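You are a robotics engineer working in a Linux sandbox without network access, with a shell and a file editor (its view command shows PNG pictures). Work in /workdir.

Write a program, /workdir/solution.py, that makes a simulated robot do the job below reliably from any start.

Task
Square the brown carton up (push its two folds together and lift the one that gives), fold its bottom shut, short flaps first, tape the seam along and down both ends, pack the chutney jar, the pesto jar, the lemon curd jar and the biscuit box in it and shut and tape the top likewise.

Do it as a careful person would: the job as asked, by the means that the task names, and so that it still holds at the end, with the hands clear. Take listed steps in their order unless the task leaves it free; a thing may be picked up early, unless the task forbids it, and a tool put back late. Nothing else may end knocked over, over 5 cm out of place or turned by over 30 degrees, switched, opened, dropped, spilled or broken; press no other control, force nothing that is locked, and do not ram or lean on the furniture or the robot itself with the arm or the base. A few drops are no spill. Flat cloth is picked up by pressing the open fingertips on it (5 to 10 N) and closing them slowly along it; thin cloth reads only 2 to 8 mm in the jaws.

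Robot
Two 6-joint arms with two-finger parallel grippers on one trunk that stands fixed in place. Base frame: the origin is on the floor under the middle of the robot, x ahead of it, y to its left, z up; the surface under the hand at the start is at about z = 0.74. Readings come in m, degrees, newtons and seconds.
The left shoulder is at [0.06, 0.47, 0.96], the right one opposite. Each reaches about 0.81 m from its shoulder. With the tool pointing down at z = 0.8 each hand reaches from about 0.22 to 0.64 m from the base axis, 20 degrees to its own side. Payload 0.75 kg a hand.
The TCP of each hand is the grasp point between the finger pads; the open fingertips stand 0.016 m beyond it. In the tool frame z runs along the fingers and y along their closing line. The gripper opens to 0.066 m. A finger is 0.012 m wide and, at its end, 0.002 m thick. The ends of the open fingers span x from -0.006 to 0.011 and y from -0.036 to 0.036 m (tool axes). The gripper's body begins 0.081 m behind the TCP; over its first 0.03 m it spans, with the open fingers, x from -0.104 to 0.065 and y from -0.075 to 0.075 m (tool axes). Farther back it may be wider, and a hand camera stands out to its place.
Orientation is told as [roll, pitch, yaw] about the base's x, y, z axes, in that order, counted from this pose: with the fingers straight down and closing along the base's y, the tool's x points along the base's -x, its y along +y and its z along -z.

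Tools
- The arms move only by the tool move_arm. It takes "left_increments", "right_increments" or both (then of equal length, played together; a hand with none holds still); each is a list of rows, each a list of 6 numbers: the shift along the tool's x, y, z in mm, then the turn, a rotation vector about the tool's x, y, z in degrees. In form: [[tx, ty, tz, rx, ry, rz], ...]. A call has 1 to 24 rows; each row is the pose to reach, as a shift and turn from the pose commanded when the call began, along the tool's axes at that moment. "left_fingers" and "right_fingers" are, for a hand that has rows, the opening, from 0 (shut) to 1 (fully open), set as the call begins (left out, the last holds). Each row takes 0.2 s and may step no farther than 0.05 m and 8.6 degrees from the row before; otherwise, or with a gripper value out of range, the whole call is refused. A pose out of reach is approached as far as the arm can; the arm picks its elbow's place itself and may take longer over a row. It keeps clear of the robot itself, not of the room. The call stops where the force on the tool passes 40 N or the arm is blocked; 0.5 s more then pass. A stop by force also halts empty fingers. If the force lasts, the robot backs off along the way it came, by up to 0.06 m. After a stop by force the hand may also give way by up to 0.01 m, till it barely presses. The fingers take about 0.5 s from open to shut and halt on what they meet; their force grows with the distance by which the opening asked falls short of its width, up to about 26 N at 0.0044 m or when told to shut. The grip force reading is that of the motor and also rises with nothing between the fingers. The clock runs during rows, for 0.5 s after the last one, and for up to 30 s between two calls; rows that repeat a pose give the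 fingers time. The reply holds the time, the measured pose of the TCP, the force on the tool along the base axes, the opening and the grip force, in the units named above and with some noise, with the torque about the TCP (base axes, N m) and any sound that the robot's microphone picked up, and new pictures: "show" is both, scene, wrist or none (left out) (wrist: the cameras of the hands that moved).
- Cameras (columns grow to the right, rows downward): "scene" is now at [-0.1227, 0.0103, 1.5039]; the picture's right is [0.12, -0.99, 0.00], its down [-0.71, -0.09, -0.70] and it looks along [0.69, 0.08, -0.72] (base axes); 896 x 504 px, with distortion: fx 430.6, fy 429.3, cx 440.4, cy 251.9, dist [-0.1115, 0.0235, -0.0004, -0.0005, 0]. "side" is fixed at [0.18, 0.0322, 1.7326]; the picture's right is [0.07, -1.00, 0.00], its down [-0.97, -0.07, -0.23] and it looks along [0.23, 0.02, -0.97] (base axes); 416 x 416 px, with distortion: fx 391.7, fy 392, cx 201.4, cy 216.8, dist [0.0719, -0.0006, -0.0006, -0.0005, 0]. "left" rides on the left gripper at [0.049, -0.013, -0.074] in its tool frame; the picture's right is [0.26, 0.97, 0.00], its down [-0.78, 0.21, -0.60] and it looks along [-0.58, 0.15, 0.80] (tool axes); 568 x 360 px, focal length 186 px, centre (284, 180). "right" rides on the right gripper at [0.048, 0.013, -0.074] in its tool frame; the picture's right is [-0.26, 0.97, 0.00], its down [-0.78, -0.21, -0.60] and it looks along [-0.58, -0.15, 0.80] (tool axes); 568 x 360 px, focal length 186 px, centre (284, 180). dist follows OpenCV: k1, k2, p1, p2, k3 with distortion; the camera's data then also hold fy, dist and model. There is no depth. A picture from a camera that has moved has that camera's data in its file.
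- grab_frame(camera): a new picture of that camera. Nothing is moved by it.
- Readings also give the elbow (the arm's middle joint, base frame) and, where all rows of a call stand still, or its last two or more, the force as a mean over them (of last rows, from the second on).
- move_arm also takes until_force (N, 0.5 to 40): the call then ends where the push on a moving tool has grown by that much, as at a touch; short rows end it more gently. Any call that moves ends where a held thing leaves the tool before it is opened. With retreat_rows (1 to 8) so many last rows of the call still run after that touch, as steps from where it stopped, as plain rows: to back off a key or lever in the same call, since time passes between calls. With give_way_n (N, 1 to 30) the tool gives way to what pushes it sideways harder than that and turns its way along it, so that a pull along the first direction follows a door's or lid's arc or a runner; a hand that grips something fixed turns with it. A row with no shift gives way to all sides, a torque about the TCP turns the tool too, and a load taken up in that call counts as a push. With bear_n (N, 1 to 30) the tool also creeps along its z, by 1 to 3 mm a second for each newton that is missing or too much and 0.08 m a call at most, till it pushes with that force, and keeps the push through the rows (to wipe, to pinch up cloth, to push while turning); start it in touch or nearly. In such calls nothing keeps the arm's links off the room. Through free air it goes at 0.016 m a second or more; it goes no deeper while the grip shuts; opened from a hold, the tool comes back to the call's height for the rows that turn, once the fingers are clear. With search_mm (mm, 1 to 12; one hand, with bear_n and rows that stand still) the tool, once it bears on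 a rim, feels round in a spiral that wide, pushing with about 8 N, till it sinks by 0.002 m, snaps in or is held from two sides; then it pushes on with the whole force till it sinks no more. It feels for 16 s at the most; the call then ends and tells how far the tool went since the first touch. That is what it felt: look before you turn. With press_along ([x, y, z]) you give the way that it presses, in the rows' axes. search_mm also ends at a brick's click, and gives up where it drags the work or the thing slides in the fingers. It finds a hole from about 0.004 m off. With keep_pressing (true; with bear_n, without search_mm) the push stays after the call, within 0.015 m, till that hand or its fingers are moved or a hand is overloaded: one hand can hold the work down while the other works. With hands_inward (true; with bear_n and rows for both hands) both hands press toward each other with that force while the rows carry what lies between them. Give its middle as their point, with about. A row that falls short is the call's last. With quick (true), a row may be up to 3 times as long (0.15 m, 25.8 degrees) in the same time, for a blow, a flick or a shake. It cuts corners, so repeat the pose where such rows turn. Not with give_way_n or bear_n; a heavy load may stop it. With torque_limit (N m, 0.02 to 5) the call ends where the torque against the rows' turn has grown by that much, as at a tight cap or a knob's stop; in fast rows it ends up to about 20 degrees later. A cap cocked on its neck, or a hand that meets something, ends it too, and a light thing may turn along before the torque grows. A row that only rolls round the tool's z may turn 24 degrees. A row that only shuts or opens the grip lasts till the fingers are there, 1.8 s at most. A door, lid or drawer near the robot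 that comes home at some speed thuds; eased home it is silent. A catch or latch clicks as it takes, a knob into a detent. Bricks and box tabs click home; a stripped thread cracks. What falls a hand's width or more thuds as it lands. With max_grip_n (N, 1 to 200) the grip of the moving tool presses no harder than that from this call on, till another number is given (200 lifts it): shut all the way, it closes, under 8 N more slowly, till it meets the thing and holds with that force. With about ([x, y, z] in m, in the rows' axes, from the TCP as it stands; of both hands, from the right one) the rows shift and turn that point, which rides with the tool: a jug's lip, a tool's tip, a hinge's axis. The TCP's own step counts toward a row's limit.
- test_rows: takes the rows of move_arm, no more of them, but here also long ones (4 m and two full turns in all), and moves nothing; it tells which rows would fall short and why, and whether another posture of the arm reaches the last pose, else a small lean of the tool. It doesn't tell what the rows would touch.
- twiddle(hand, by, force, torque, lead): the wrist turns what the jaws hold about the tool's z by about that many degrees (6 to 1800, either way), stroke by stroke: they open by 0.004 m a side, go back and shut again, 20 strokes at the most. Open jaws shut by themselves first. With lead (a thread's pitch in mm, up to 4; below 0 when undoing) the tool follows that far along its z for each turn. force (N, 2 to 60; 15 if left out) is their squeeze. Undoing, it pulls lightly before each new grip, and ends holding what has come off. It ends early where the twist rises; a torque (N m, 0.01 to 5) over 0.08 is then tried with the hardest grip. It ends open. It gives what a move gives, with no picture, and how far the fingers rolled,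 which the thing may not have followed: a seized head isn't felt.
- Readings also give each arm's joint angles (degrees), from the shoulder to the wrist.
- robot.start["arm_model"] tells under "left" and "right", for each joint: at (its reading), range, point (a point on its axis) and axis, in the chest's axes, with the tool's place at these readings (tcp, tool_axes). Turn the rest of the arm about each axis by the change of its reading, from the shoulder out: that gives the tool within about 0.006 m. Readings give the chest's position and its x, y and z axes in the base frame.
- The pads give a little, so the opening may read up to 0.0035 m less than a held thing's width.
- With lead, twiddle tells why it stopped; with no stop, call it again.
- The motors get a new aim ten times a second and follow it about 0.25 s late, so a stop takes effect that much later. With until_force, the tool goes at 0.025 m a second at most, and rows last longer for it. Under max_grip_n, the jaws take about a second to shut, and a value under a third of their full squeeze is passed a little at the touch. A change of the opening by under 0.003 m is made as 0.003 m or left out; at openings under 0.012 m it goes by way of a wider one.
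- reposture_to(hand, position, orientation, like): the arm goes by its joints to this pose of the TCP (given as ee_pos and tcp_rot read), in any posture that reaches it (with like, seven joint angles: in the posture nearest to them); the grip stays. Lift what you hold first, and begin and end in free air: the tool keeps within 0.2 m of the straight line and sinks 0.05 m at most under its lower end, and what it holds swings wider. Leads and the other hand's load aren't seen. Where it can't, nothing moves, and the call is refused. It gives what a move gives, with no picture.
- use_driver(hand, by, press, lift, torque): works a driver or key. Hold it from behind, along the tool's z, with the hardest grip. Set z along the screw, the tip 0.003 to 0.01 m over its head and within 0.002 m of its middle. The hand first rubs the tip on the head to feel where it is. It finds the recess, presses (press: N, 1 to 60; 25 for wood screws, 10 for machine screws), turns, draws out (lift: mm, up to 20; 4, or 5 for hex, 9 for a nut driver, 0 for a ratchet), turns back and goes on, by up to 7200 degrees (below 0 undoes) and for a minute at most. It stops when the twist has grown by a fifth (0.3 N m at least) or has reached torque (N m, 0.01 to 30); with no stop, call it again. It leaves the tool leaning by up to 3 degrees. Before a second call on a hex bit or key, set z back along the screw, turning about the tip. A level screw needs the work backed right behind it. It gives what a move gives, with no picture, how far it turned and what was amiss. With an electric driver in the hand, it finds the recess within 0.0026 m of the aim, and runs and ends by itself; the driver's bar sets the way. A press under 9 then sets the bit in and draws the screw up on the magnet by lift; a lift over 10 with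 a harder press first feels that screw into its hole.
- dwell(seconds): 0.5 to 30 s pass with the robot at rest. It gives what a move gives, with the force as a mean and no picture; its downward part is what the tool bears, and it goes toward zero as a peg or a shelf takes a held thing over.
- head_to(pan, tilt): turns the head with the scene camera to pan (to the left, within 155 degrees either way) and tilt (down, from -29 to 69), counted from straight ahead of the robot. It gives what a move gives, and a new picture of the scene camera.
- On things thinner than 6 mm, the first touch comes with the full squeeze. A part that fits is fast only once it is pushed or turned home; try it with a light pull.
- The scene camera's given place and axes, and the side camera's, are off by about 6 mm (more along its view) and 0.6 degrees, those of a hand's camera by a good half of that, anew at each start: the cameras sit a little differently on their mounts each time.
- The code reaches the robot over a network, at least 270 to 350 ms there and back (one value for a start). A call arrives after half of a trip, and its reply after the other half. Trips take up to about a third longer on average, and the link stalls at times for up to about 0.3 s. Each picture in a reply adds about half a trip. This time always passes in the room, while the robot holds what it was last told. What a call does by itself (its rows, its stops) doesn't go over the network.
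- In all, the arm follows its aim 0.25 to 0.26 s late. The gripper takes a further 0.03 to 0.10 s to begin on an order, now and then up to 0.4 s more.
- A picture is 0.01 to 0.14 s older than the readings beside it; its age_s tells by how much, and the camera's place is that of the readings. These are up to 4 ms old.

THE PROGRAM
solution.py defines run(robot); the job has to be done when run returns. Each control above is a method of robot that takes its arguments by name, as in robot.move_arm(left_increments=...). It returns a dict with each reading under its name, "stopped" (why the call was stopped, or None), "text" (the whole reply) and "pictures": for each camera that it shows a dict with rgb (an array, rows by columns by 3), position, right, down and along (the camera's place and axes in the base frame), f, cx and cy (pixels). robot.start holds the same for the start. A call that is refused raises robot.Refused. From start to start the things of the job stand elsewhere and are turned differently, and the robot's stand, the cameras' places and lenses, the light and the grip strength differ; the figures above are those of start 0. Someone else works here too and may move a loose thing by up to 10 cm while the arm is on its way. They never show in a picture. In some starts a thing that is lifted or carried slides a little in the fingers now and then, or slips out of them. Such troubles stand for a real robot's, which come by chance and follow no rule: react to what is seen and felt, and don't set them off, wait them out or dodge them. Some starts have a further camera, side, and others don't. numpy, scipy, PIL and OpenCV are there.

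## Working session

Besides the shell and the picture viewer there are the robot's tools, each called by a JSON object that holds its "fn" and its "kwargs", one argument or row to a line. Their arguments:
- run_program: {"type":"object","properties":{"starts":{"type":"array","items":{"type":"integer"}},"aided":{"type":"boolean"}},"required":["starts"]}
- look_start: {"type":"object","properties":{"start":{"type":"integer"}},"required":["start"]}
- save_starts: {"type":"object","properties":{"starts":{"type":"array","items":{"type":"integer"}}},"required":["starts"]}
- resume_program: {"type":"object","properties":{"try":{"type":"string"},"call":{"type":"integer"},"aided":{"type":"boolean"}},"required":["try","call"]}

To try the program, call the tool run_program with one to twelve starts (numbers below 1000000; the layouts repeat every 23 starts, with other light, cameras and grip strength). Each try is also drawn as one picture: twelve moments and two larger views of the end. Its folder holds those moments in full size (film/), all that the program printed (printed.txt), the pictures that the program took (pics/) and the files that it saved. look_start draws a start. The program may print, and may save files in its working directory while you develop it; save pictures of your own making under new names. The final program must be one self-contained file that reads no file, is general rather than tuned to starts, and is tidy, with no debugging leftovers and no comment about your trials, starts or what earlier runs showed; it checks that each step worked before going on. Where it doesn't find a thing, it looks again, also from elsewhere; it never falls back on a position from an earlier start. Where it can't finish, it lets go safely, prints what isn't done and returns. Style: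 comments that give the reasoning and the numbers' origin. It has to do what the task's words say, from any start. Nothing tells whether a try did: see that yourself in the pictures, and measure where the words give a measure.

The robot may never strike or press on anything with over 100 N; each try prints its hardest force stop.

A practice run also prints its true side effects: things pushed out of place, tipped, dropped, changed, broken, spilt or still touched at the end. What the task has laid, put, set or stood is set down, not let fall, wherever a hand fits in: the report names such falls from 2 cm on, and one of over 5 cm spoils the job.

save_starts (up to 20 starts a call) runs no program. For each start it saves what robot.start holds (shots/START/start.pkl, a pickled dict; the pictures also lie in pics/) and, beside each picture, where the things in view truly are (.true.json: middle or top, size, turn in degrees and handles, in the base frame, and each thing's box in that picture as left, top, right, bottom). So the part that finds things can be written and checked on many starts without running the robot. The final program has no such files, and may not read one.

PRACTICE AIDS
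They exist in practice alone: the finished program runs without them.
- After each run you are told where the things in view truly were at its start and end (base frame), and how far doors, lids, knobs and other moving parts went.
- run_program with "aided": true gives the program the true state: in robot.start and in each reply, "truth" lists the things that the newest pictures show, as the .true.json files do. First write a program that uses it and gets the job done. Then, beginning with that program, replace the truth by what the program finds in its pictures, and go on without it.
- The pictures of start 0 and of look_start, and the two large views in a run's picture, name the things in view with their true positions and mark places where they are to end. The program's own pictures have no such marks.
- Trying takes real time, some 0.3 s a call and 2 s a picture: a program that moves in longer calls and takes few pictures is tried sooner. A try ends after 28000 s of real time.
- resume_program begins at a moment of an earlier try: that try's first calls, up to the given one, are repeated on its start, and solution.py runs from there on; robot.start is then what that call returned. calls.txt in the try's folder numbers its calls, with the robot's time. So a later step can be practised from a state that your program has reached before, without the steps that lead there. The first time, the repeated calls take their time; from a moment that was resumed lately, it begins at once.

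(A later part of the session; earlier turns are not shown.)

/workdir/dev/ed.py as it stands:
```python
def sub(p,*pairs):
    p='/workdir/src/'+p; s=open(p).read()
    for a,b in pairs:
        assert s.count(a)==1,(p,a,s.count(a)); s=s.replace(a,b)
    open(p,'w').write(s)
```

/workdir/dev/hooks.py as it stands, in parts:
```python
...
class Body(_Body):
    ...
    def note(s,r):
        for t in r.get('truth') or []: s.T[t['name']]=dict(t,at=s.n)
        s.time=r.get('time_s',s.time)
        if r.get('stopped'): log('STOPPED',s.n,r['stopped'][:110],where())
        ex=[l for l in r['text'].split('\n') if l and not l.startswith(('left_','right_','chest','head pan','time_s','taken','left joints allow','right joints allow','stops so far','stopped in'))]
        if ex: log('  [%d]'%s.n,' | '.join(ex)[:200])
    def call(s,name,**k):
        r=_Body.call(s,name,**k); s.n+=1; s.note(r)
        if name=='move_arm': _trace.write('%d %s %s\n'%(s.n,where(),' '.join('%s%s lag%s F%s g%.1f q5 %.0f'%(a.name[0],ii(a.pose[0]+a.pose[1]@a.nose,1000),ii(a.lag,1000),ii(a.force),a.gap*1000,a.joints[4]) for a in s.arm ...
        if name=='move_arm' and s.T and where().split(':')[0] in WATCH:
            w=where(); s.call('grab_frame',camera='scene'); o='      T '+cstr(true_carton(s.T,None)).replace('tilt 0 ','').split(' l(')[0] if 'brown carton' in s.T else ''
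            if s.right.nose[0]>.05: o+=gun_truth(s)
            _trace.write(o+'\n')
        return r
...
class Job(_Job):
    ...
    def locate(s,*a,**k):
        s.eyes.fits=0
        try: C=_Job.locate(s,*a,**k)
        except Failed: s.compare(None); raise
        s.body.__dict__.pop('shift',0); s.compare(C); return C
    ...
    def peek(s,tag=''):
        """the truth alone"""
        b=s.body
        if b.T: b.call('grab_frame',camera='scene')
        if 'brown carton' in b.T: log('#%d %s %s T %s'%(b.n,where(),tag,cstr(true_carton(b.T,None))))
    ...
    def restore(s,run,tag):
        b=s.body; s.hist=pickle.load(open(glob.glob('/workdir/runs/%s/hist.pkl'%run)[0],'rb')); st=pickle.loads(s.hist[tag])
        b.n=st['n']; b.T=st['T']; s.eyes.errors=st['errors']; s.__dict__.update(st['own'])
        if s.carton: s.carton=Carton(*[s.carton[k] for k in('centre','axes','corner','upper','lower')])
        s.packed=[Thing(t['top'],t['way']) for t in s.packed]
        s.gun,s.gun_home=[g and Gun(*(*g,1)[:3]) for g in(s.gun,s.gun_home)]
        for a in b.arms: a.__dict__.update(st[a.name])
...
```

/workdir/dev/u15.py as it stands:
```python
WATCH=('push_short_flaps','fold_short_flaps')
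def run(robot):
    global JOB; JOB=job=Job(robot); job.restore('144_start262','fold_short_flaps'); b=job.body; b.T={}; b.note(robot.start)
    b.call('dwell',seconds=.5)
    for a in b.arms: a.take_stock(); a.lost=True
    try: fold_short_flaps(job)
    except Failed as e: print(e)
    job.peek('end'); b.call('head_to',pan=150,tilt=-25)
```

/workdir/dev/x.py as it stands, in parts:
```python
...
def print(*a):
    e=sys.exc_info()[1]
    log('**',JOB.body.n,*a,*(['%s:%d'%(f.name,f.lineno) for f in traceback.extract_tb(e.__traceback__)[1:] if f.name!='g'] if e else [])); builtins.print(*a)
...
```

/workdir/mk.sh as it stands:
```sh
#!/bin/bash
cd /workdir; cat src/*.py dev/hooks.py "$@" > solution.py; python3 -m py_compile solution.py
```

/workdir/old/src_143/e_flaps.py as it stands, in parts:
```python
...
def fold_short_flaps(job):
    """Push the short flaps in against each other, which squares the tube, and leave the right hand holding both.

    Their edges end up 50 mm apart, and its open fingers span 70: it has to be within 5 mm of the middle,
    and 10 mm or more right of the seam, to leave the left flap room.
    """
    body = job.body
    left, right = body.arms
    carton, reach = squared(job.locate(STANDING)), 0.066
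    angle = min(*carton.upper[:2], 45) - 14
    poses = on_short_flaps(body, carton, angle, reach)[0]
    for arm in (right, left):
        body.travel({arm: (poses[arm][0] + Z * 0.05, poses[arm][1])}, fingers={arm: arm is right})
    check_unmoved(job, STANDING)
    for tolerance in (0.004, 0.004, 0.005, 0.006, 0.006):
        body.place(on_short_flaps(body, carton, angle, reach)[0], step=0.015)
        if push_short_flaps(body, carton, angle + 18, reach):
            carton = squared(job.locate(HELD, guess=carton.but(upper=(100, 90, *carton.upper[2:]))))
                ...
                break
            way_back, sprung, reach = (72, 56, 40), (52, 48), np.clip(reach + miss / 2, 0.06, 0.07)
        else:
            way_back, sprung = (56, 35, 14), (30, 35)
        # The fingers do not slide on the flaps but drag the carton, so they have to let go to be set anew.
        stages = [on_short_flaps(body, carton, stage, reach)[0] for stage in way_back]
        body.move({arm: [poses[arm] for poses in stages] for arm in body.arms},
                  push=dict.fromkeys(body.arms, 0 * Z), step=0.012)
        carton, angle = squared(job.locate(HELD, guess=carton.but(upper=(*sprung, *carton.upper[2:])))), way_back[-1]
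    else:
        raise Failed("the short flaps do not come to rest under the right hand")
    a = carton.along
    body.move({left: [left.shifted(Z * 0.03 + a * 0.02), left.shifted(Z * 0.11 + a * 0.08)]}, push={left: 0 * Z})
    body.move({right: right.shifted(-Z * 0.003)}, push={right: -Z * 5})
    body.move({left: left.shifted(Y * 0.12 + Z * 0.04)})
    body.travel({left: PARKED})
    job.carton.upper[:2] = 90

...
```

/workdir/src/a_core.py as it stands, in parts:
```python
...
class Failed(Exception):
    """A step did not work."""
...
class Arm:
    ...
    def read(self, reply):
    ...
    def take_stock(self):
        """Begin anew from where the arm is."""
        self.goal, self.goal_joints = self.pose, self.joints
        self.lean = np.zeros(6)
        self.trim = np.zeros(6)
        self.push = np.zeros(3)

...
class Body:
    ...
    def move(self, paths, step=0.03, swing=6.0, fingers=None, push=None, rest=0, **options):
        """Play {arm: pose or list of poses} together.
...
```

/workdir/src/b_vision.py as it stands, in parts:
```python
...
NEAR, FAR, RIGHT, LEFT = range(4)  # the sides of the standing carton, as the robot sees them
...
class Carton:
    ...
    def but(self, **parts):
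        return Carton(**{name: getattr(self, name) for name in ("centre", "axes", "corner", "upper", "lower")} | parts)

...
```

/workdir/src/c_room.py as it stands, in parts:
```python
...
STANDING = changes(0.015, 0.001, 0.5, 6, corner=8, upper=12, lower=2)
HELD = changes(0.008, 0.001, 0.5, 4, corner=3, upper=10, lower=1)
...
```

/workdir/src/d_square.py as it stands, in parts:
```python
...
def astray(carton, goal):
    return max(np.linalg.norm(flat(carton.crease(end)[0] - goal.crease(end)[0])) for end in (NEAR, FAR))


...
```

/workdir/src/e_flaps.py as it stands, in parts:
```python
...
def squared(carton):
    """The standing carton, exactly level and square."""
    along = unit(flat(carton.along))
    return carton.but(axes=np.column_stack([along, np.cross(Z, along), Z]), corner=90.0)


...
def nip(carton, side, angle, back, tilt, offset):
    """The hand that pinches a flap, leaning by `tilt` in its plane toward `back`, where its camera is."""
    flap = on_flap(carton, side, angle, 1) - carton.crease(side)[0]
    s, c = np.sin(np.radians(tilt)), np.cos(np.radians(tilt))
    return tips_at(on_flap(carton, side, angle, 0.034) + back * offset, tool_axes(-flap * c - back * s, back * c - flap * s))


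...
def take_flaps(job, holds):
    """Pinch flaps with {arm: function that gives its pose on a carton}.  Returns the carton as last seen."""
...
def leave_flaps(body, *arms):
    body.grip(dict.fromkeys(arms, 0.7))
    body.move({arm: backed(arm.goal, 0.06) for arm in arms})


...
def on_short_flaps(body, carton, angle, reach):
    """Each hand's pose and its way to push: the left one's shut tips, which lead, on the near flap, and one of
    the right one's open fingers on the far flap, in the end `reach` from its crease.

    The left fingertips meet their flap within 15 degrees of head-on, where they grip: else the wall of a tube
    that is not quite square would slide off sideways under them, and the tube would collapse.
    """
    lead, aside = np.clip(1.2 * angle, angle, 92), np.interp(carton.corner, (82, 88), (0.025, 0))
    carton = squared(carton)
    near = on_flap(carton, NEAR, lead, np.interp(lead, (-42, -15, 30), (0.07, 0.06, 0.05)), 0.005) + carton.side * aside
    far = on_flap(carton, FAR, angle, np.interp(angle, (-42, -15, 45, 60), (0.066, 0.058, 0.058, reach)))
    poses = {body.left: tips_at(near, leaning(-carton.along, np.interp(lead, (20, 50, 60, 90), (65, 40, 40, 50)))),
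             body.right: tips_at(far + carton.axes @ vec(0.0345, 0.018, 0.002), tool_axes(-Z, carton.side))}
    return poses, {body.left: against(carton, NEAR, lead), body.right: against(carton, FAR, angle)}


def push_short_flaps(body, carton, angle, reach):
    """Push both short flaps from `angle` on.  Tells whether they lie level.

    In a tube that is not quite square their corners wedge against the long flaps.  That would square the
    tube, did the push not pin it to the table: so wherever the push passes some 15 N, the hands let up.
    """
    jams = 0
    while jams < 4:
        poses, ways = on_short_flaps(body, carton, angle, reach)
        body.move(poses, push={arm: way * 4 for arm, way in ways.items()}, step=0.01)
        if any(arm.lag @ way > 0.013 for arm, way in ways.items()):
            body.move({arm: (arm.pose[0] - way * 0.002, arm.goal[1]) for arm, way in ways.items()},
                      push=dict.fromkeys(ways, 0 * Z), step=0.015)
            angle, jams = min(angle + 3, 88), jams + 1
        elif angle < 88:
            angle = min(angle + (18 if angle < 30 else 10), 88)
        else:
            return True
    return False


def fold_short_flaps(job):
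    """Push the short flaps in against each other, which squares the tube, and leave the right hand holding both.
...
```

{"fn": "resume_program", "kwargs": {
  "try": "143_start262",
  "call": 229,
  "aided": true
}}

```text
start 262: the program ran to its end; ended at 446 s after 44 calls; force stops 0; side effects: carton right bottom is still touched; carton front bottom is still touched; picture: runs/148_start262/film.png
truly, at the start (base frame, m): chutney jar middle [0.39, 0.106, 0.778], turned -92.0 degrees; brown carton inside top [0.483, -0.125, 0.818], turned -117.0 degrees; pesto jar middle [0.469, 0.115, 0.778], turned -83.0 degrees; lemon curd jar middle [0.549, 0.123, 0.778], turned -74.0 degrees; biscuit box middle [0.628, 0.132, 0.774], turned -84.0 degrees; brown carton back bottom flap middle [0.375, -0.238, 0.751], turned to 0.0 degrees (shut 90.0, open 0.0); brown carton front bottom flap middle [0.444, -0.105, 0.742], turned to 0.0 degrees (shut 90.0, open 0.0); brown carton left bottom flap middle [0.459, -0.084, 0.748], turned to 0.0 degrees (shut 90.0, open 0.0); brown carton back wall middle [0.454, -0.279, 0.751], turned to 178.0 degrees (shut 90.0, open 0.0); brown carton left wall middle [0.535, -0.123, 0.748], turned to 2.0 degrees (shut 90.0, open 0.0); pantry tray middle [0.517, 0.12, 0.746], turned -84.0 degrees; brown carton back top flap middle [0.533, -0.319, 0.751], turned to 0.0 degrees (shut 90.0, open 0.0); brown carton left top flap middle [0.61, -0.162, 0.748], turned to 0.0 degrees (shut 90.0, open 0.0); brown carton front top flap middle [0.602, -0.186, 0.742], turned to 0.0 degrees (shut 90.0, open 0.0)
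truly, at the end (base frame, m): brown carton middle [0.386, -0.076, 0.875], turned 177.0 degrees; chutney jar middle [0.39, 0.106, 0.778], turned -92.0 degrees; brown carton inside top [0.382, -0.155, 0.915], turned 177.0 degrees; pesto jar middle [0.469, 0.115, 0.778], turned -83.0 degrees; lemon curd jar middle [0.549, 0.123, 0.778], turned -74.0 degrees; biscuit box middle [0.628, 0.132, 0.774], turned -84.0 degrees; brown carton left bottom flap middle [0.437, -0.147, 0.953], turned to 21.7 degrees (shut 90.0, open 0.0); brown carton right bottom flap middle [0.252, -0.145, 0.955], turned to 10.1 degrees (shut 90.0, open 0.0); brown carton front bottom flap middle [0.387, -0.069, 0.963], turned to -19.1 degrees (shut 90.0, open 0.0); brown carton left wall middle [0.45, -0.149, 0.871], turned to 62.5 degrees (shut 90.0, open 0.0); brown carton right wall middle [0.247, -0.136, 0.871], turned to 62.5 degrees (shut 90.0, open 0.0); brown carton back bottom flap middle [0.31, -0.216, 0.955], turned to -2.5 degrees (shut 90.0, open 0.0); brown carton back wall middle [0.31, -0.209, 0.866], turned to 117.5 degrees (shut 90.0, open 0.0); brown carton right top flap middle [0.247, -0.13, 0.786], turned to -0.4 degrees (shut 90.0, open 0.0); brown carton front top flap middle [0.387, -0.069, 0.787], turned to -1.4 degrees (shut 90.0, open 0.0); brown carton back top flap middle [0.31, -0.203, 0.778], turned to -0.3 degrees (shut 90.0, open 0.0)
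truly, parts that move: brown carton back bottom flap turns from 90 (shut) to 0 (open) degrees: 0 at the start, -9.5 to 0 on the way, -2.5 at the end; brown carton front bottom flap turns from 90 (shut) to 0 (open) degrees: 0 at the start, -34.9 to 0 on the way, -19.1 at the end; brown carton left bottom flap turns from 90 (shut) to 0 (open) degrees: 0 at the start, 0 to 43.3 on the way, 21.7 at the end; brown carton back wall turns from 90 (shut) to 0 (open) degrees: 178 at the start, 99.7 to 178 on the way, 117.5 at the end; brown carton left wall turns from 90 (shut) to 0 (open) degrees: 2 at the start, 2 to 80.3 on the way, 62.5 at the end; brown carton back top flap turns from 90 (shut) to 0 (open) degrees: 0 at the start, -0.3 to 0.9 on the way, -0.3 at the end; brown carton left top flap turns from 90 (shut) to 0 (open) degrees: 0 at the start, -1.2 to 0 on the way, -1.2 at the end; brown carton front top flap turns from 90 (shut) to 0 (open) degrees: 0 at the start, -5.7 to 1.1 on the way, -1.4 at the end
the tube gives way as its short flaps are pushed
```

```bash
cd /workdir && ./TF 148_start262 278 310
```

```text
279 l(290 -80 968) lag(0 1 -0) r(438 -166 966) lag(0 2 5) T (392 -110 866) yaw 148 c80 u(14 15 -2 -12)
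281 l(310 -89 961) lag(-3 0 -0) r(422 -154 962) lag(2 -1 6) T (382 -133 867) yaw 161 c71 u(19 24 -4 -12)
283 l(321 -97 948) lag(-0 -0 2) r(412 -148 958) lag(-2 2 2) T (374 -156 866) yaw 175 c57 u(20 33 -10 -18)
285 l(326 -102 940) lag(1 0 3) r(405 -143 955) lag(-2 1 -2) T (368 -158 866) yaw 179 c53 u(15 36 -7 -23)
287 l(327 -108 936) lag(5 3 -2) r(402 -142 951) lag(-8 6 -4) T (367 -162 866) yaw 179 c50 u(14 41 -7 -29)
289 l(328 -113 934) lag(7 6 -10) r(402 -142 950) lag(-12 10 -11) T (367 -165 866) yaw 180 c50 u(13 43 -7 -32)
291 l(324 -114 937) lag(3 1 -1) r(407 -145 961) lag(-5 2 -9) T (365 -161 868) yaw -178 tilt 1 c48 u(13 28 -7 -31)
293 l(326 -115 934) lag(9 7 -13) r(401 -140 949) lag(-13 8 -14) T (365 -164 866) yaw -179 c47 u(12 42 -7 -35)
295 l(325 -113 937) lag(1 -1 -1) r(406 -142 953) lag(-4 2 -2) T (366 -162 868) yaw -178 tilt 2 c48 u(12 37 -6 -34)
297 l(324 -116 933) lag(12 8 -15) r(404 -143 942) lag(-17 11 -10) T (363 -163 866) yaw -178 c46 u(11 41 -6 -34)
299 l(320 -117 939) lag(4 1 -4) r(410 -148 944) lag(-5 5 -1) T (361 -162 869) yaw -176 tilt 2 c47 u(11 32 -6 -34)
301 l(320 -119 934) lag(16 11 -19) r(404 -145 936) lag(-17 15 -8) T (360 -164 866) yaw -176 c44 u(10 39 -6 -33)
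303 l(316 -118 940) lag(4 -1 -4) r(406 -147 943) lag(-2 1 -5) T (355 -158 870) yaw -175 tilt 3 c44 u(11 24 -6 -32)
305 l(301 -86 962) lag(2 -0 1) r(429 -158 970) lag(-1 0 -0) T (348 -143 871) yaw 177 tilt 4 c62 u(10 22 -2 -19)
---- 148_start262
** 309 the tube gives way as its short flaps are pushed fold_short_flaps:1611
06:10
```

```bash
cd /workdir
python3 - <<'P'
exec(open('/workdir/dev/ed.py').read())
sub('e_flaps.py',("(82, 88), (0.025, 0))","(80, 85), (-0.012, 0))"),("while jams < 4:","while jams < 8:"))
P
./mk.sh dev/x.py dev/u15.py
```

```text
(no output)
```

{"fn": "resume_program", "kwargs": {
  "try": "143_start262",
  "call": 229,
  "aided": true
}}

```text
start 262: the program ran to its end; ended at 461 s after 60 calls; force stops 0; side effects: carton right bottom is still touched; carton front bottom is still touched; picture: runs/149_start262/film.png
truly, at the start (base frame, m): chutney jar middle [0.39, 0.106, 0.778], turned -92.0 degrees; brown carton inside top [0.483, -0.125, 0.818], turned -117.0 degrees; pesto jar middle [0.469, 0.115, 0.778], turned -83.0 degrees; lemon curd jar middle [0.549, 0.123, 0.778], turned -74.0 degrees; biscuit box middle [0.628, 0.132, 0.774], turned -84.0 degrees; brown carton back bottom flap middle [0.375, -0.238, 0.751], turned to 0.0 degrees (shut 90.0, open 0.0); brown carton front bottom flap middle [0.444, -0.105, 0.742], turned to 0.0 degrees (shut 90.0, open 0.0); brown carton left bottom flap middle [0.459, -0.084, 0.748], turned to 0.0 degrees (shut 90.0, open 0.0); brown carton back wall middle [0.454, -0.279, 0.751], turned to 178.0 degrees (shut 90.0, open 0.0); brown carton left wall middle [0.535, -0.123, 0.748], turned to 2.0 degrees (shut 90.0, open 0.0); pantry tray middle [0.517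, 0.12, 0.746], turned -84.0 degrees; brown carton back top flap middle [0.533, -0.319, 0.751], turned to 0.0 degrees (shut 90.0, open 0.0); brown carton left top flap middle [0.61, -0.162, 0.748], turned to 0.0 degrees (shut 90.0, open 0.0); brown carton front top flap middle [0.602, -0.186, 0.742], turned to 0.0 degrees (shut 90.0, open 0.0)
truly, at the end (base frame, m): brown carton middle [0.409, -0.053, 0.885], turned 170.0 degrees; chutney jar middle [0.39, 0.106, 0.778], turned -92.0 degrees; brown carton inside top [0.396, -0.135, 0.917], turned 170.0 degrees; pesto jar middle [0.469, 0.115, 0.778], turned -83.0 degrees; lemon curd jar middle [0.549, 0.123, 0.778], turned -74.0 degrees; biscuit box middle [0.628, 0.132, 0.774], turned -84.0 degrees; brown carton left bottom flap middle [0.446, -0.129, 0.954], turned to 23.4 degrees (shut 90.0, open 0.0); brown carton right bottom flap middle [0.262, -0.105, 0.967], turned to 8.8 degrees (shut 90.0, open 0.0); brown carton front bottom flap middle [0.415, -0.055, 0.973], turned to -20.8 degrees (shut 90.0, open 0.0); brown carton right wall middle [0.255, -0.087, 0.885], turned to 54.1 degrees (shut 90.0, open 0.0); brown carton left wall middle [0.453, -0.126, 0.871], turned to 54.1 degrees (shut 90.0, open 0.0); brown carton back bottom flap middle [0.302, -0.176, 0.958], turned to -3.2 degrees (shut 90.0, open 0.0); brown carton back wall middle [0.299, -0.159, 0.871], turned to 125.9 degrees (shut 90.0, open 0.0); brown carton right top flap middle [0.252, -0.072, 0.801], turned to -0.1 degrees (shut 90.0, open 0.0); brown carton front top flap middle [0.406, -0.037, 0.798], turned to -1.2 degrees (shut 90.0, open 0.0); brown carton back top flap middle [0.296, -0.143, 0.784], turned to 1.2 degrees (shut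 90.0, open 0.0)
truly, parts that move: brown carton back bottom flap turns from 90 (shut) to 0 (open) degrees: 0 at the start, -10.1 to 0 on the way, -3.2 at the end; brown carton front bottom flap turns from 90 (shut) to 0 (open) degrees: 0 at the start, -34 to 0 on the way, -20.8 at the end; brown carton left bottom flap turns from 90 (shut) to 0 (open) degrees: 0 at the start, 0 to 46.7 on the way, 23.4 at the end; brown carton back wall turns from 90 (shut) to 0 (open) degrees: 178 at the start, 99.7 to 178 on the way, 125.9 at the end; brown carton left wall turns from 90 (shut) to 0 (open) degrees: 2 at the start, 2 to 80.3 on the way, 54.1 at the end; brown carton back top flap turns from 90 (shut) to 0 (open) degrees: 0 at the start, -0.4 to 3.3 on the way, 1.2 at the end; brown carton left top flap turns from 90 (shut) to 0 (open) degrees: 0 at the start, -1.2 to 0 on the way, -1.2 at the end; brown carton front top flap turns from 90 (shut) to 0 (open) degrees: 0 at the start, -4.1 to 1.5 on the way, -1.2 at the end
the carton does not look as it should
```

```bash
cd /workdir && ./TF 149_start262 278 330
```

```text
279 l(311 -48 967) lag(0 0 1) r(440 -164 977) lag(-1 0 -5) T (392 -110 866) yaw 148 c80 u(14 15 -2 -12)
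281 l(332 -57 962) lag(-5 -1 -1) r(422 -153 967) lag(2 -1 1) T (394 -115 866) yaw 147 c77 u(20 23 -2 -12)
283 l(345 -63 949) lag(-4 -4 1) r(414 -150 960) lag(-3 4 -1) T (388 -132 866) yaw 151 c63 u(21 36 -8 -16)
285 l(349 -68 939) lag(-2 -2 3) r(410 -147 958) lag(-7 6 -4) T (382 -140 866) yaw 156 c57 u(21 40 -10 -24)
287 l(354 -70 932) lag(-3 -3 2) r(403 -142 954) lag(-9 6 -6) T (374 -143 866) yaw 158 c54 u(15 44 -7 -30)
289 l(356 -76 931) lag(-2 1 -7) r(402 -142 952) lag(-13 10 -14) T (374 -146 866) yaw 159 c53 u(16 47 -8 -33)
291 l(355 -77 933) lag(1 1 -1) r(407 -144 966) lag(-4 1 -12) T (375 -141 868) yaw 161 tilt 1 c51 u(16 34 -9 -31)
293 l(355 -77 931) lag(0 2 -10) r(402 -141 950) lag(-14 9 -15) T (374 -142 866) yaw 161 c51 u(16 45 -8 -33)
295 l(355 -77 935) lag(0 -1 -2) r(406 -143 956) lag(-4 1 -4) T (375 -139 869) yaw 163 tilt 1 c50 u(15 38 -8 -33)
297 l(353 -80 931) lag(3 3 -13) r(404 -143 945) lag(-17 12 -13) T (373 -142 866) yaw 164 c49 u(15 44 -8 -34)
299 l(351 -79 935) lag(2 0 -2) r(407 -147 951) lag(-3 4 -4) T (374 -140 869) yaw 166 tilt 2 c49 u(14 35 -8 -34)
301 l(351 -82 932) lag(5 5 -17) r(405 -147 938) lag(-19 16 -10) T (373 -141 866) yaw 166 c47 u(14 42 -8 -33)
303 l(348 -81 936) lag(3 -1 -3) r(409 -149 943) lag(-3 2 -3) T (373 -137 868) yaw 168 tilt 2 c47 u(14 32 -8 -33)
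305 l(348 -83 932) lag(8 6 -17) r(405 -145 934) lag(-20 15 -9) T (371 -137 866) yaw 169 c44 u(14 39 -9 -32)
307 l(348 -82 941) lag(-0 -0 -8) r(411 -147 937) lag(-6 2 -1) T (372 -133 871) yaw 171 tilt 4 c45 u(13 32 -8 -31)
309 l(346 -86 932) lag(10 9 -17) r(404 -145 928) lag(-19 15 -7) T (369 -134 866) yaw 171 c40 u(13 35 -9 -30)
311 l(344 -86 940) lag(2 1 -6) r(408 -148 931) lag(-4 3 -1) T (369 -132 871) yaw 173 tilt 4 c42 u(12 26 -8 -29)
313 l(342 -86 932) lag(13 9 -18) r(396 -143 915) lag(-11 13 3) T (364 -125 866) yaw 172 c33 u(13 25 -10 -28)
315 l(338 -85 940) lag(4 -1 -6) r(398 -146 915) lag(-2 3 2) T (363 -124 870) yaw 175 tilt 4 c37 u(11 24 -8 -27)
317 l(343 -88 933) lag(13 11 -18) r(394 -138 914) lag(-9 8 1) T (364 -123 866) yaw 174 c29 u(12 24 -9 -26)
319 l(342 -90 944) lag(1 3 -10) r(397 -139 916) lag(-3 1 1) T (363 -120 872) yaw 177 tilt 6 c32 u(9 24 -7 -25)
321 l(322 -55 961) lag(-0 0 2) r(428 -157 970) lag(0 -0 -0) T (353 -106 878) yaw 170 tilt 10 c53 u(9 23 -3 -21)
---- 149_start262
** 325 the carton does not look as it should fold_short_flaps:1609 locate:2534 locate:995
06:13
```

```bash
cd /workdir
cp old/src_143/e_flaps.py src/e_flaps.py
python3 - <<'P'
exec(open('/workdir/dev/ed.py').read())
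sub('e_flaps.py',
("""    carton, reach = squared(job.locate(STANDING)), 0.066
""","""    carton = first = squared(job.locate(STANDING))
    reach = 0.066
"""),
("""        carton, angle = squared(job.locate(HELD, guess=carton.but(upper=(*sprung, *carton.upper[2:])))), way_back[-1]
""","""        carton, angle = squared(job.locate(STANDING, guess=carton.but(upper=(*sprung, *carton.upper[2:])))), way_back[-1]
        if abs(job.carton.corner - 90) > 11 or astray(carton, first) > 0.05:
            raise Failed("the tube gives way as its short flaps are pushed")
"""))
P
cat > dev/u15.py <<'P'
WATCH=('push_short_flaps','fold_short_flaps','splay')
def splay(job,most):
    body, right = job.body, job.body.right
    hold=lambda carton,angle=None: nip(carton, RIGHT, carton.upper[RIGHT] if angle is None else angle, carton.along, -12, -0.02)
    carton = take_flaps(job, {right: hold})
    body.move({right: [hold(carton, a) for a in (-10,-20,most)]}, step=0.01, swing=4)
    body.move({right: [hold(carton, a) for a in (-15,-5)]}, step=0.01, swing=4)
    leave_flaps(body, right)
def run(robot):
    global JOB; JOB=job=Job(robot); job.restore('144_start262','fold_short_flaps'); b=job.body; b.T={}; b.note(robot.start)
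    b.call('dwell',seconds=.5)
    for a in b.arms: a.take_stock(); a.lost=True
    try: splay(job,-27); fold_short_flaps(job)
    except Failed as e: print(e)
    job.peek('end'); b.call('head_to',pan=150,tilt=-25)
P
./mk.sh dev/x.py dev/u15.py
```

```text
(no output)
```

{"fn": "resume_program", "kwargs": {
  "try": "143_start262",
  "call": 229,
  "aided": true
}}

```text
start 262: the program ran to its end; ended at 468 s after 58 calls; force stops 0; side effects: none; picture: runs/150_start262/film.png
truly, at the start (base frame, m): chutney jar middle [0.39, 0.106, 0.778], turned -92.0 degrees; brown carton inside top [0.483, -0.125, 0.818], turned -117.0 degrees; pesto jar middle [0.469, 0.115, 0.778], turned -83.0 degrees; lemon curd jar middle [0.549, 0.123, 0.778], turned -74.0 degrees; biscuit box middle [0.628, 0.132, 0.774], turned -84.0 degrees; brown carton back bottom flap middle [0.375, -0.238, 0.751], turned to 0.0 degrees (shut 90.0, open 0.0); brown carton front bottom flap middle [0.444, -0.105, 0.742], turned to 0.0 degrees (shut 90.0, open 0.0); brown carton left bottom flap middle [0.459, -0.084, 0.748], turned to 0.0 degrees (shut 90.0, open 0.0); brown carton back wall middle [0.454, -0.279, 0.751], turned to 178.0 degrees (shut 90.0, open 0.0); brown carton left wall middle [0.535, -0.123, 0.748], turned to 2.0 degrees (shut 90.0, open 0.0); pantry tray middle [0.517, 0.12, 0.746], turned -84.0 degrees; brown carton back top flap middle [0.533, -0.319, 0.751], turned to 0.0 degrees (shut 90.0, open 0.0); brown carton left top flap middle [0.61, -0.162, 0.748], turned to 0.0 degrees (shut 90.0, open 0.0); brown carton front top flap middle [0.602, -0.186, 0.742], turned to 0.0 degrees (shut 90.0, open 0.0)
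truly, at the end (base frame, m): brown carton middle [0.418, -0.089, 0.866], turned 172.0 degrees; chutney jar middle [0.39, 0.106, 0.778], turned -92.0 degrees; brown carton inside top [0.407, -0.165, 0.911], turned 172.0 degrees; pesto jar middle [0.469, 0.115, 0.778], turned -83.0 degrees; lemon curd jar middle [0.549, 0.123, 0.778], turned -74.0 degrees; biscuit box middle [0.628, 0.132, 0.774], turned -84.0 degrees; brown carton left bottom flap middle [0.46, -0.156, 0.947], turned to 28.1 degrees (shut 90.0, open 0.0); brown carton right bottom flap middle [0.282, -0.143, 0.95], turned to 15.7 degrees (shut 90.0, open 0.0); brown carton front bottom flap middle [0.42, -0.077, 0.953], turned to -19.0 degrees (shut 90.0, open 0.0); brown carton back bottom flap middle [0.329, -0.218, 0.955], turned to -5.8 degrees (shut 90.0, open 0.0); brown carton left wall middle [0.474, -0.167, 0.866], turned to 62.1 degrees (shut 90.0, open 0.0); brown carton right wall middle [0.273, -0.137, 0.866], turned to 62.1 degrees (shut 90.0, open 0.0); brown carton back wall middle [0.33, -0.214, 0.866], turned to 117.9 degrees (shut 90.0, open 0.0); brown carton right top flap middle [0.273, -0.136, 0.782], turned to -1.4 degrees (shut 90.0, open 0.0); brown carton left top flap middle [0.475, -0.167, 0.782], turned to -1.2 degrees (shut 90.0, open 0.0); brown carton front top flap middle [0.418, -0.09, 0.778], turned to 1.2 degrees (shut 90.0, open 0.0)
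truly, parts that move: brown carton back bottom flap turns from 90 (shut) to 0 (open) degrees: 0 at the start, -18.3 to 0 on the way, -5.8 at the end; brown carton front bottom flap turns from 90 (shut) to 0 (open) degrees: 0 at the start, -38.4 to 0 on the way, -19 at the end; brown carton left bottom flap turns from 90 (shut) to 0 (open) degrees: 0 at the start, 0 to 52.5 on the way, 28.1 at the end; brown carton back wall turns from 90 (shut) to 0 (open) degrees: 178 at the start, 99.7 to 178 on the way, 117.9 at the end; brown carton left wall turns from 90 (shut) to 0 (open) degrees: 2 at the start, 2 to 80.3 on the way, 62.1 at the end; brown carton back top flap turns from 90 (shut) to 0 (open) degrees: 0 at the start, -0.2 to 4.7 on the way, 1.6 at the end; brown carton left top flap turns from 90 (shut) to 0 (open) degrees: 0 at the start, -1.2 to 0 on the way, -1.2 at the end; brown carton front top flap turns from 90 (shut) to 0 (open) degrees: 0 at the start, -4.7 to 1.5 on the way, 1.2 at the end
the tube gives way as its short flaps are pushed
```

```bash
cd /workdir && ./TF 150_start262 270 340 | grep -E " T |\*\*" | sed -E 's/ [lr]\([-0-9 ]+\)//g'
```

```text
277 lag(1 1 3) g2.6 T (393 -104 896) yaw 149 tilt 21 c80 u(14 15 -5 -12)
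279 lag(-2 0 1) g2.6 T (391 -114 868) yaw 149 tilt 1 c80 u(14 15 -5 -12)
285 lag(-1 1 -1) T (390 -115 866) yaw 149 c80 u(14 15 -2 -12)
287 lag(1 -0 -2) T (390 -115 866) yaw 149 c80 u(14 15 -2 -12)
291 lag(1 -1 3) lag(1 2 1) T (390 -115 866) yaw 149 c80 u(14 15 -2 -12)
293 lag(0 -1 3) lag(-2 -1 -0) T (390 -115 866) yaw 149 c80 u(14 15 -2 -12)
295 lag(-5 -3 -1) lag(2 -1 3) T (394 -121 867) yaw 147 c78 u(21 26 -2 -12)
297 lag(-3 -3 2) lag(-3 4 2) T (385 -142 866) yaw 155 c64 u(24 38 -9 -18)
299 lag(2 1 -4) lag(-9 9 -1) T (384 -147 866) yaw 156 c61 u(24 43 -10 -24)
301 lag(7 5 -11) lag(-14 14 -1) T (384 -152 866) yaw 156 c60 u(28 49 -13 -30)
303 lag(8 8 -18) lag(-19 17 -8) T (383 -153 866) yaw 156 c60 u(36 52 -18 -33)
305 lag(5 4 -8) lag(-4 3 -7) T (386 -158 866) yaw 161 c61 u(23 44 -10 -25)
307 lag(11 8 -10) lag(-21 19 -15) T (384 -165 866) yaw 164 c58 u(25 51 -12 -34)
309 lag(3 1 1) lag(-5 3 -11) T (385 -164 866) yaw 165 c57 u(19 40 -9 -24)
311 lag(13 3 5) lag(-23 17 -19) T (385 -166 866) yaw 166 c56 u(16 50 -7 -37)
313 lag(2 -0 2) lag(-3 3 -2) T (388 -164 866) yaw 166 c58 u(15 48 -6 -30)
315 lag(15 5 3) lag(-26 20 -20) T (388 -166 866) yaw 166 c58 u(15 52 -6 -38)
317 lag(-0 -2 2) lag(-4 2 -3) T (392 -166 866) yaw 167 c60 u(15 48 -6 -29)
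319 lag(3 -2 1) lag(-1 0 -1) T (374 -151 866) yaw 172 c62 u(16 28 -6 -19)
** 323 the tube gives way as its short flaps are pushed fold_short_flaps:1607
```

```bash
cd /workdir && ls && wc -l src/*.py && diff -r src old/src_143; cat dev/x.py; cat mk.sh fin.sh
```

```text
L
TF
TR
TS
TT
TU
__pycache__
dev
fin.sh
mk.sh
old
pics
runs
shots
solution.py
src
start0
v
   388 src/a_core.py
   318 src/b_vision.py
   151 src/b_vision2.py
   201 src/c_room.py
   402 src/d_square.py
   270 src/e_flaps.py
   325 src/f_tape.py
   113 src/g_turn.py
   205 src/h_pack.py
    82 src/z_run.py
  2455 total
diff -r src/d_square.py old/src_143/d_square.py
318,321c318,320
<         splay = min(job.carton.upper[LEFT], 0)  # once loosened, the flap stays out
<         point, axes = pinch(job.carton.crease(LEFT)[0] - along * 0.04 + outward * aside, outward, splay, along)
<         body.travel({left: backed((point + Y * 0.02, axes), 0.06)}, fingers={left: 0.42})
<         body.place({left: backed((point, axes), 0.045)})
---
>         point, axes = pinch(job.carton.crease(LEFT)[0] - along * 0.04 + outward * aside, outward, 0, along)
>         body.travel({left: (point + Z * 0.06 + Y * 0.02, axes)}, fingers={left: 0.42})
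>         body.place({left: (point + Z * 0.045, axes)})
327c326
<         body.move({left: backed(left.goal, 0.07)})
---
>         body.move({left: left.shifted(Z * 0.07)})
diff -r src/e_flaps.py old/src_143/e_flaps.py
124,125c124
<     carton = first = squared(job.locate(STANDING))
<     reach = 0.066
---
>     carton, reach = squared(job.locate(STANDING)), 0.066
145,147c144
<         carton, angle = squared(job.locate(STANDING, guess=carton.but(upper=(*sprung, *carton.upper[2:])))), way_back[-1]
<         if abs(job.carton.corner - 90) > 11 or astray(carton, first) > 0.05:
<             raise Failed("the tube gives way as its short flaps are pushed")
---
>         carton, angle = squared(job.locate(HELD, guess=carton.but(upper=(*sprung, *carton.upper[2:])))), way_back[-1]
WATCH=()
def marked(name):
    f=globals()[name]
    def g(job,*a):
        job.mark(name+"'"*sum(t.rstrip("'")==name for t in job.hist)); return f(job,*a)
    g.__name__=name; globals()[name]=g; return f,g
_m=dict(marked(n) for n in 'get_ready square_up lift_tube fold_flaps fold_short_flaps fold_left_flap fold_right_flap take_gun lay_tape check_tape turn_over spread_flaps pack let_go'.split())
STAGES=tuple((_m.get(s,s),n) for s,n in STAGES)
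def print(*a):
    e=sys.exc_info()[1]
    log('**',JOB.body.n,*a,*(['%s:%d'%(f.name,f.lineno) for f in traceback.extract_tb(e.__traceback__)[1:] if f.name!='g'] if e else [])); builtins.print(*a)
def run(robot,resume=None):
    """resume=(run, mark, index of the stage, steps to finish that stage with)"""
    global JOB; JOB=job=Job(robot); first=0
    try:
        if resume:
            job.restore(*resume[:2]); first=resume[2]
            if len(resume)>3:
                try:
                    for s in resume[3]: s(job)
                    first+=1
                except Failed as e: print(e); let_go(job); look_again(job,STAGES[first][0])
        for stage,name in STAGES[first:LAST]:
            if not see_through(job,stage,name): print('NOT DONE',name); break
        else: print('ALL DONE')
    except Exception as e: print('CRASH',repr(e))
    job.mark('end'); job.peek('end')
    if QUIET: job.body.call('head_to',pan=150,tilt=-25)
LAST=None; QUIET=True
#!/bin/bash
cd /workdir; cat src/*.py dev/hooks.py "$@" > solution.py; python3 -m py_compile solution.py
#!/bin/bash
cd /workdir; cat src/*.py > solution.py; python3 -m py_compile solution.py
```

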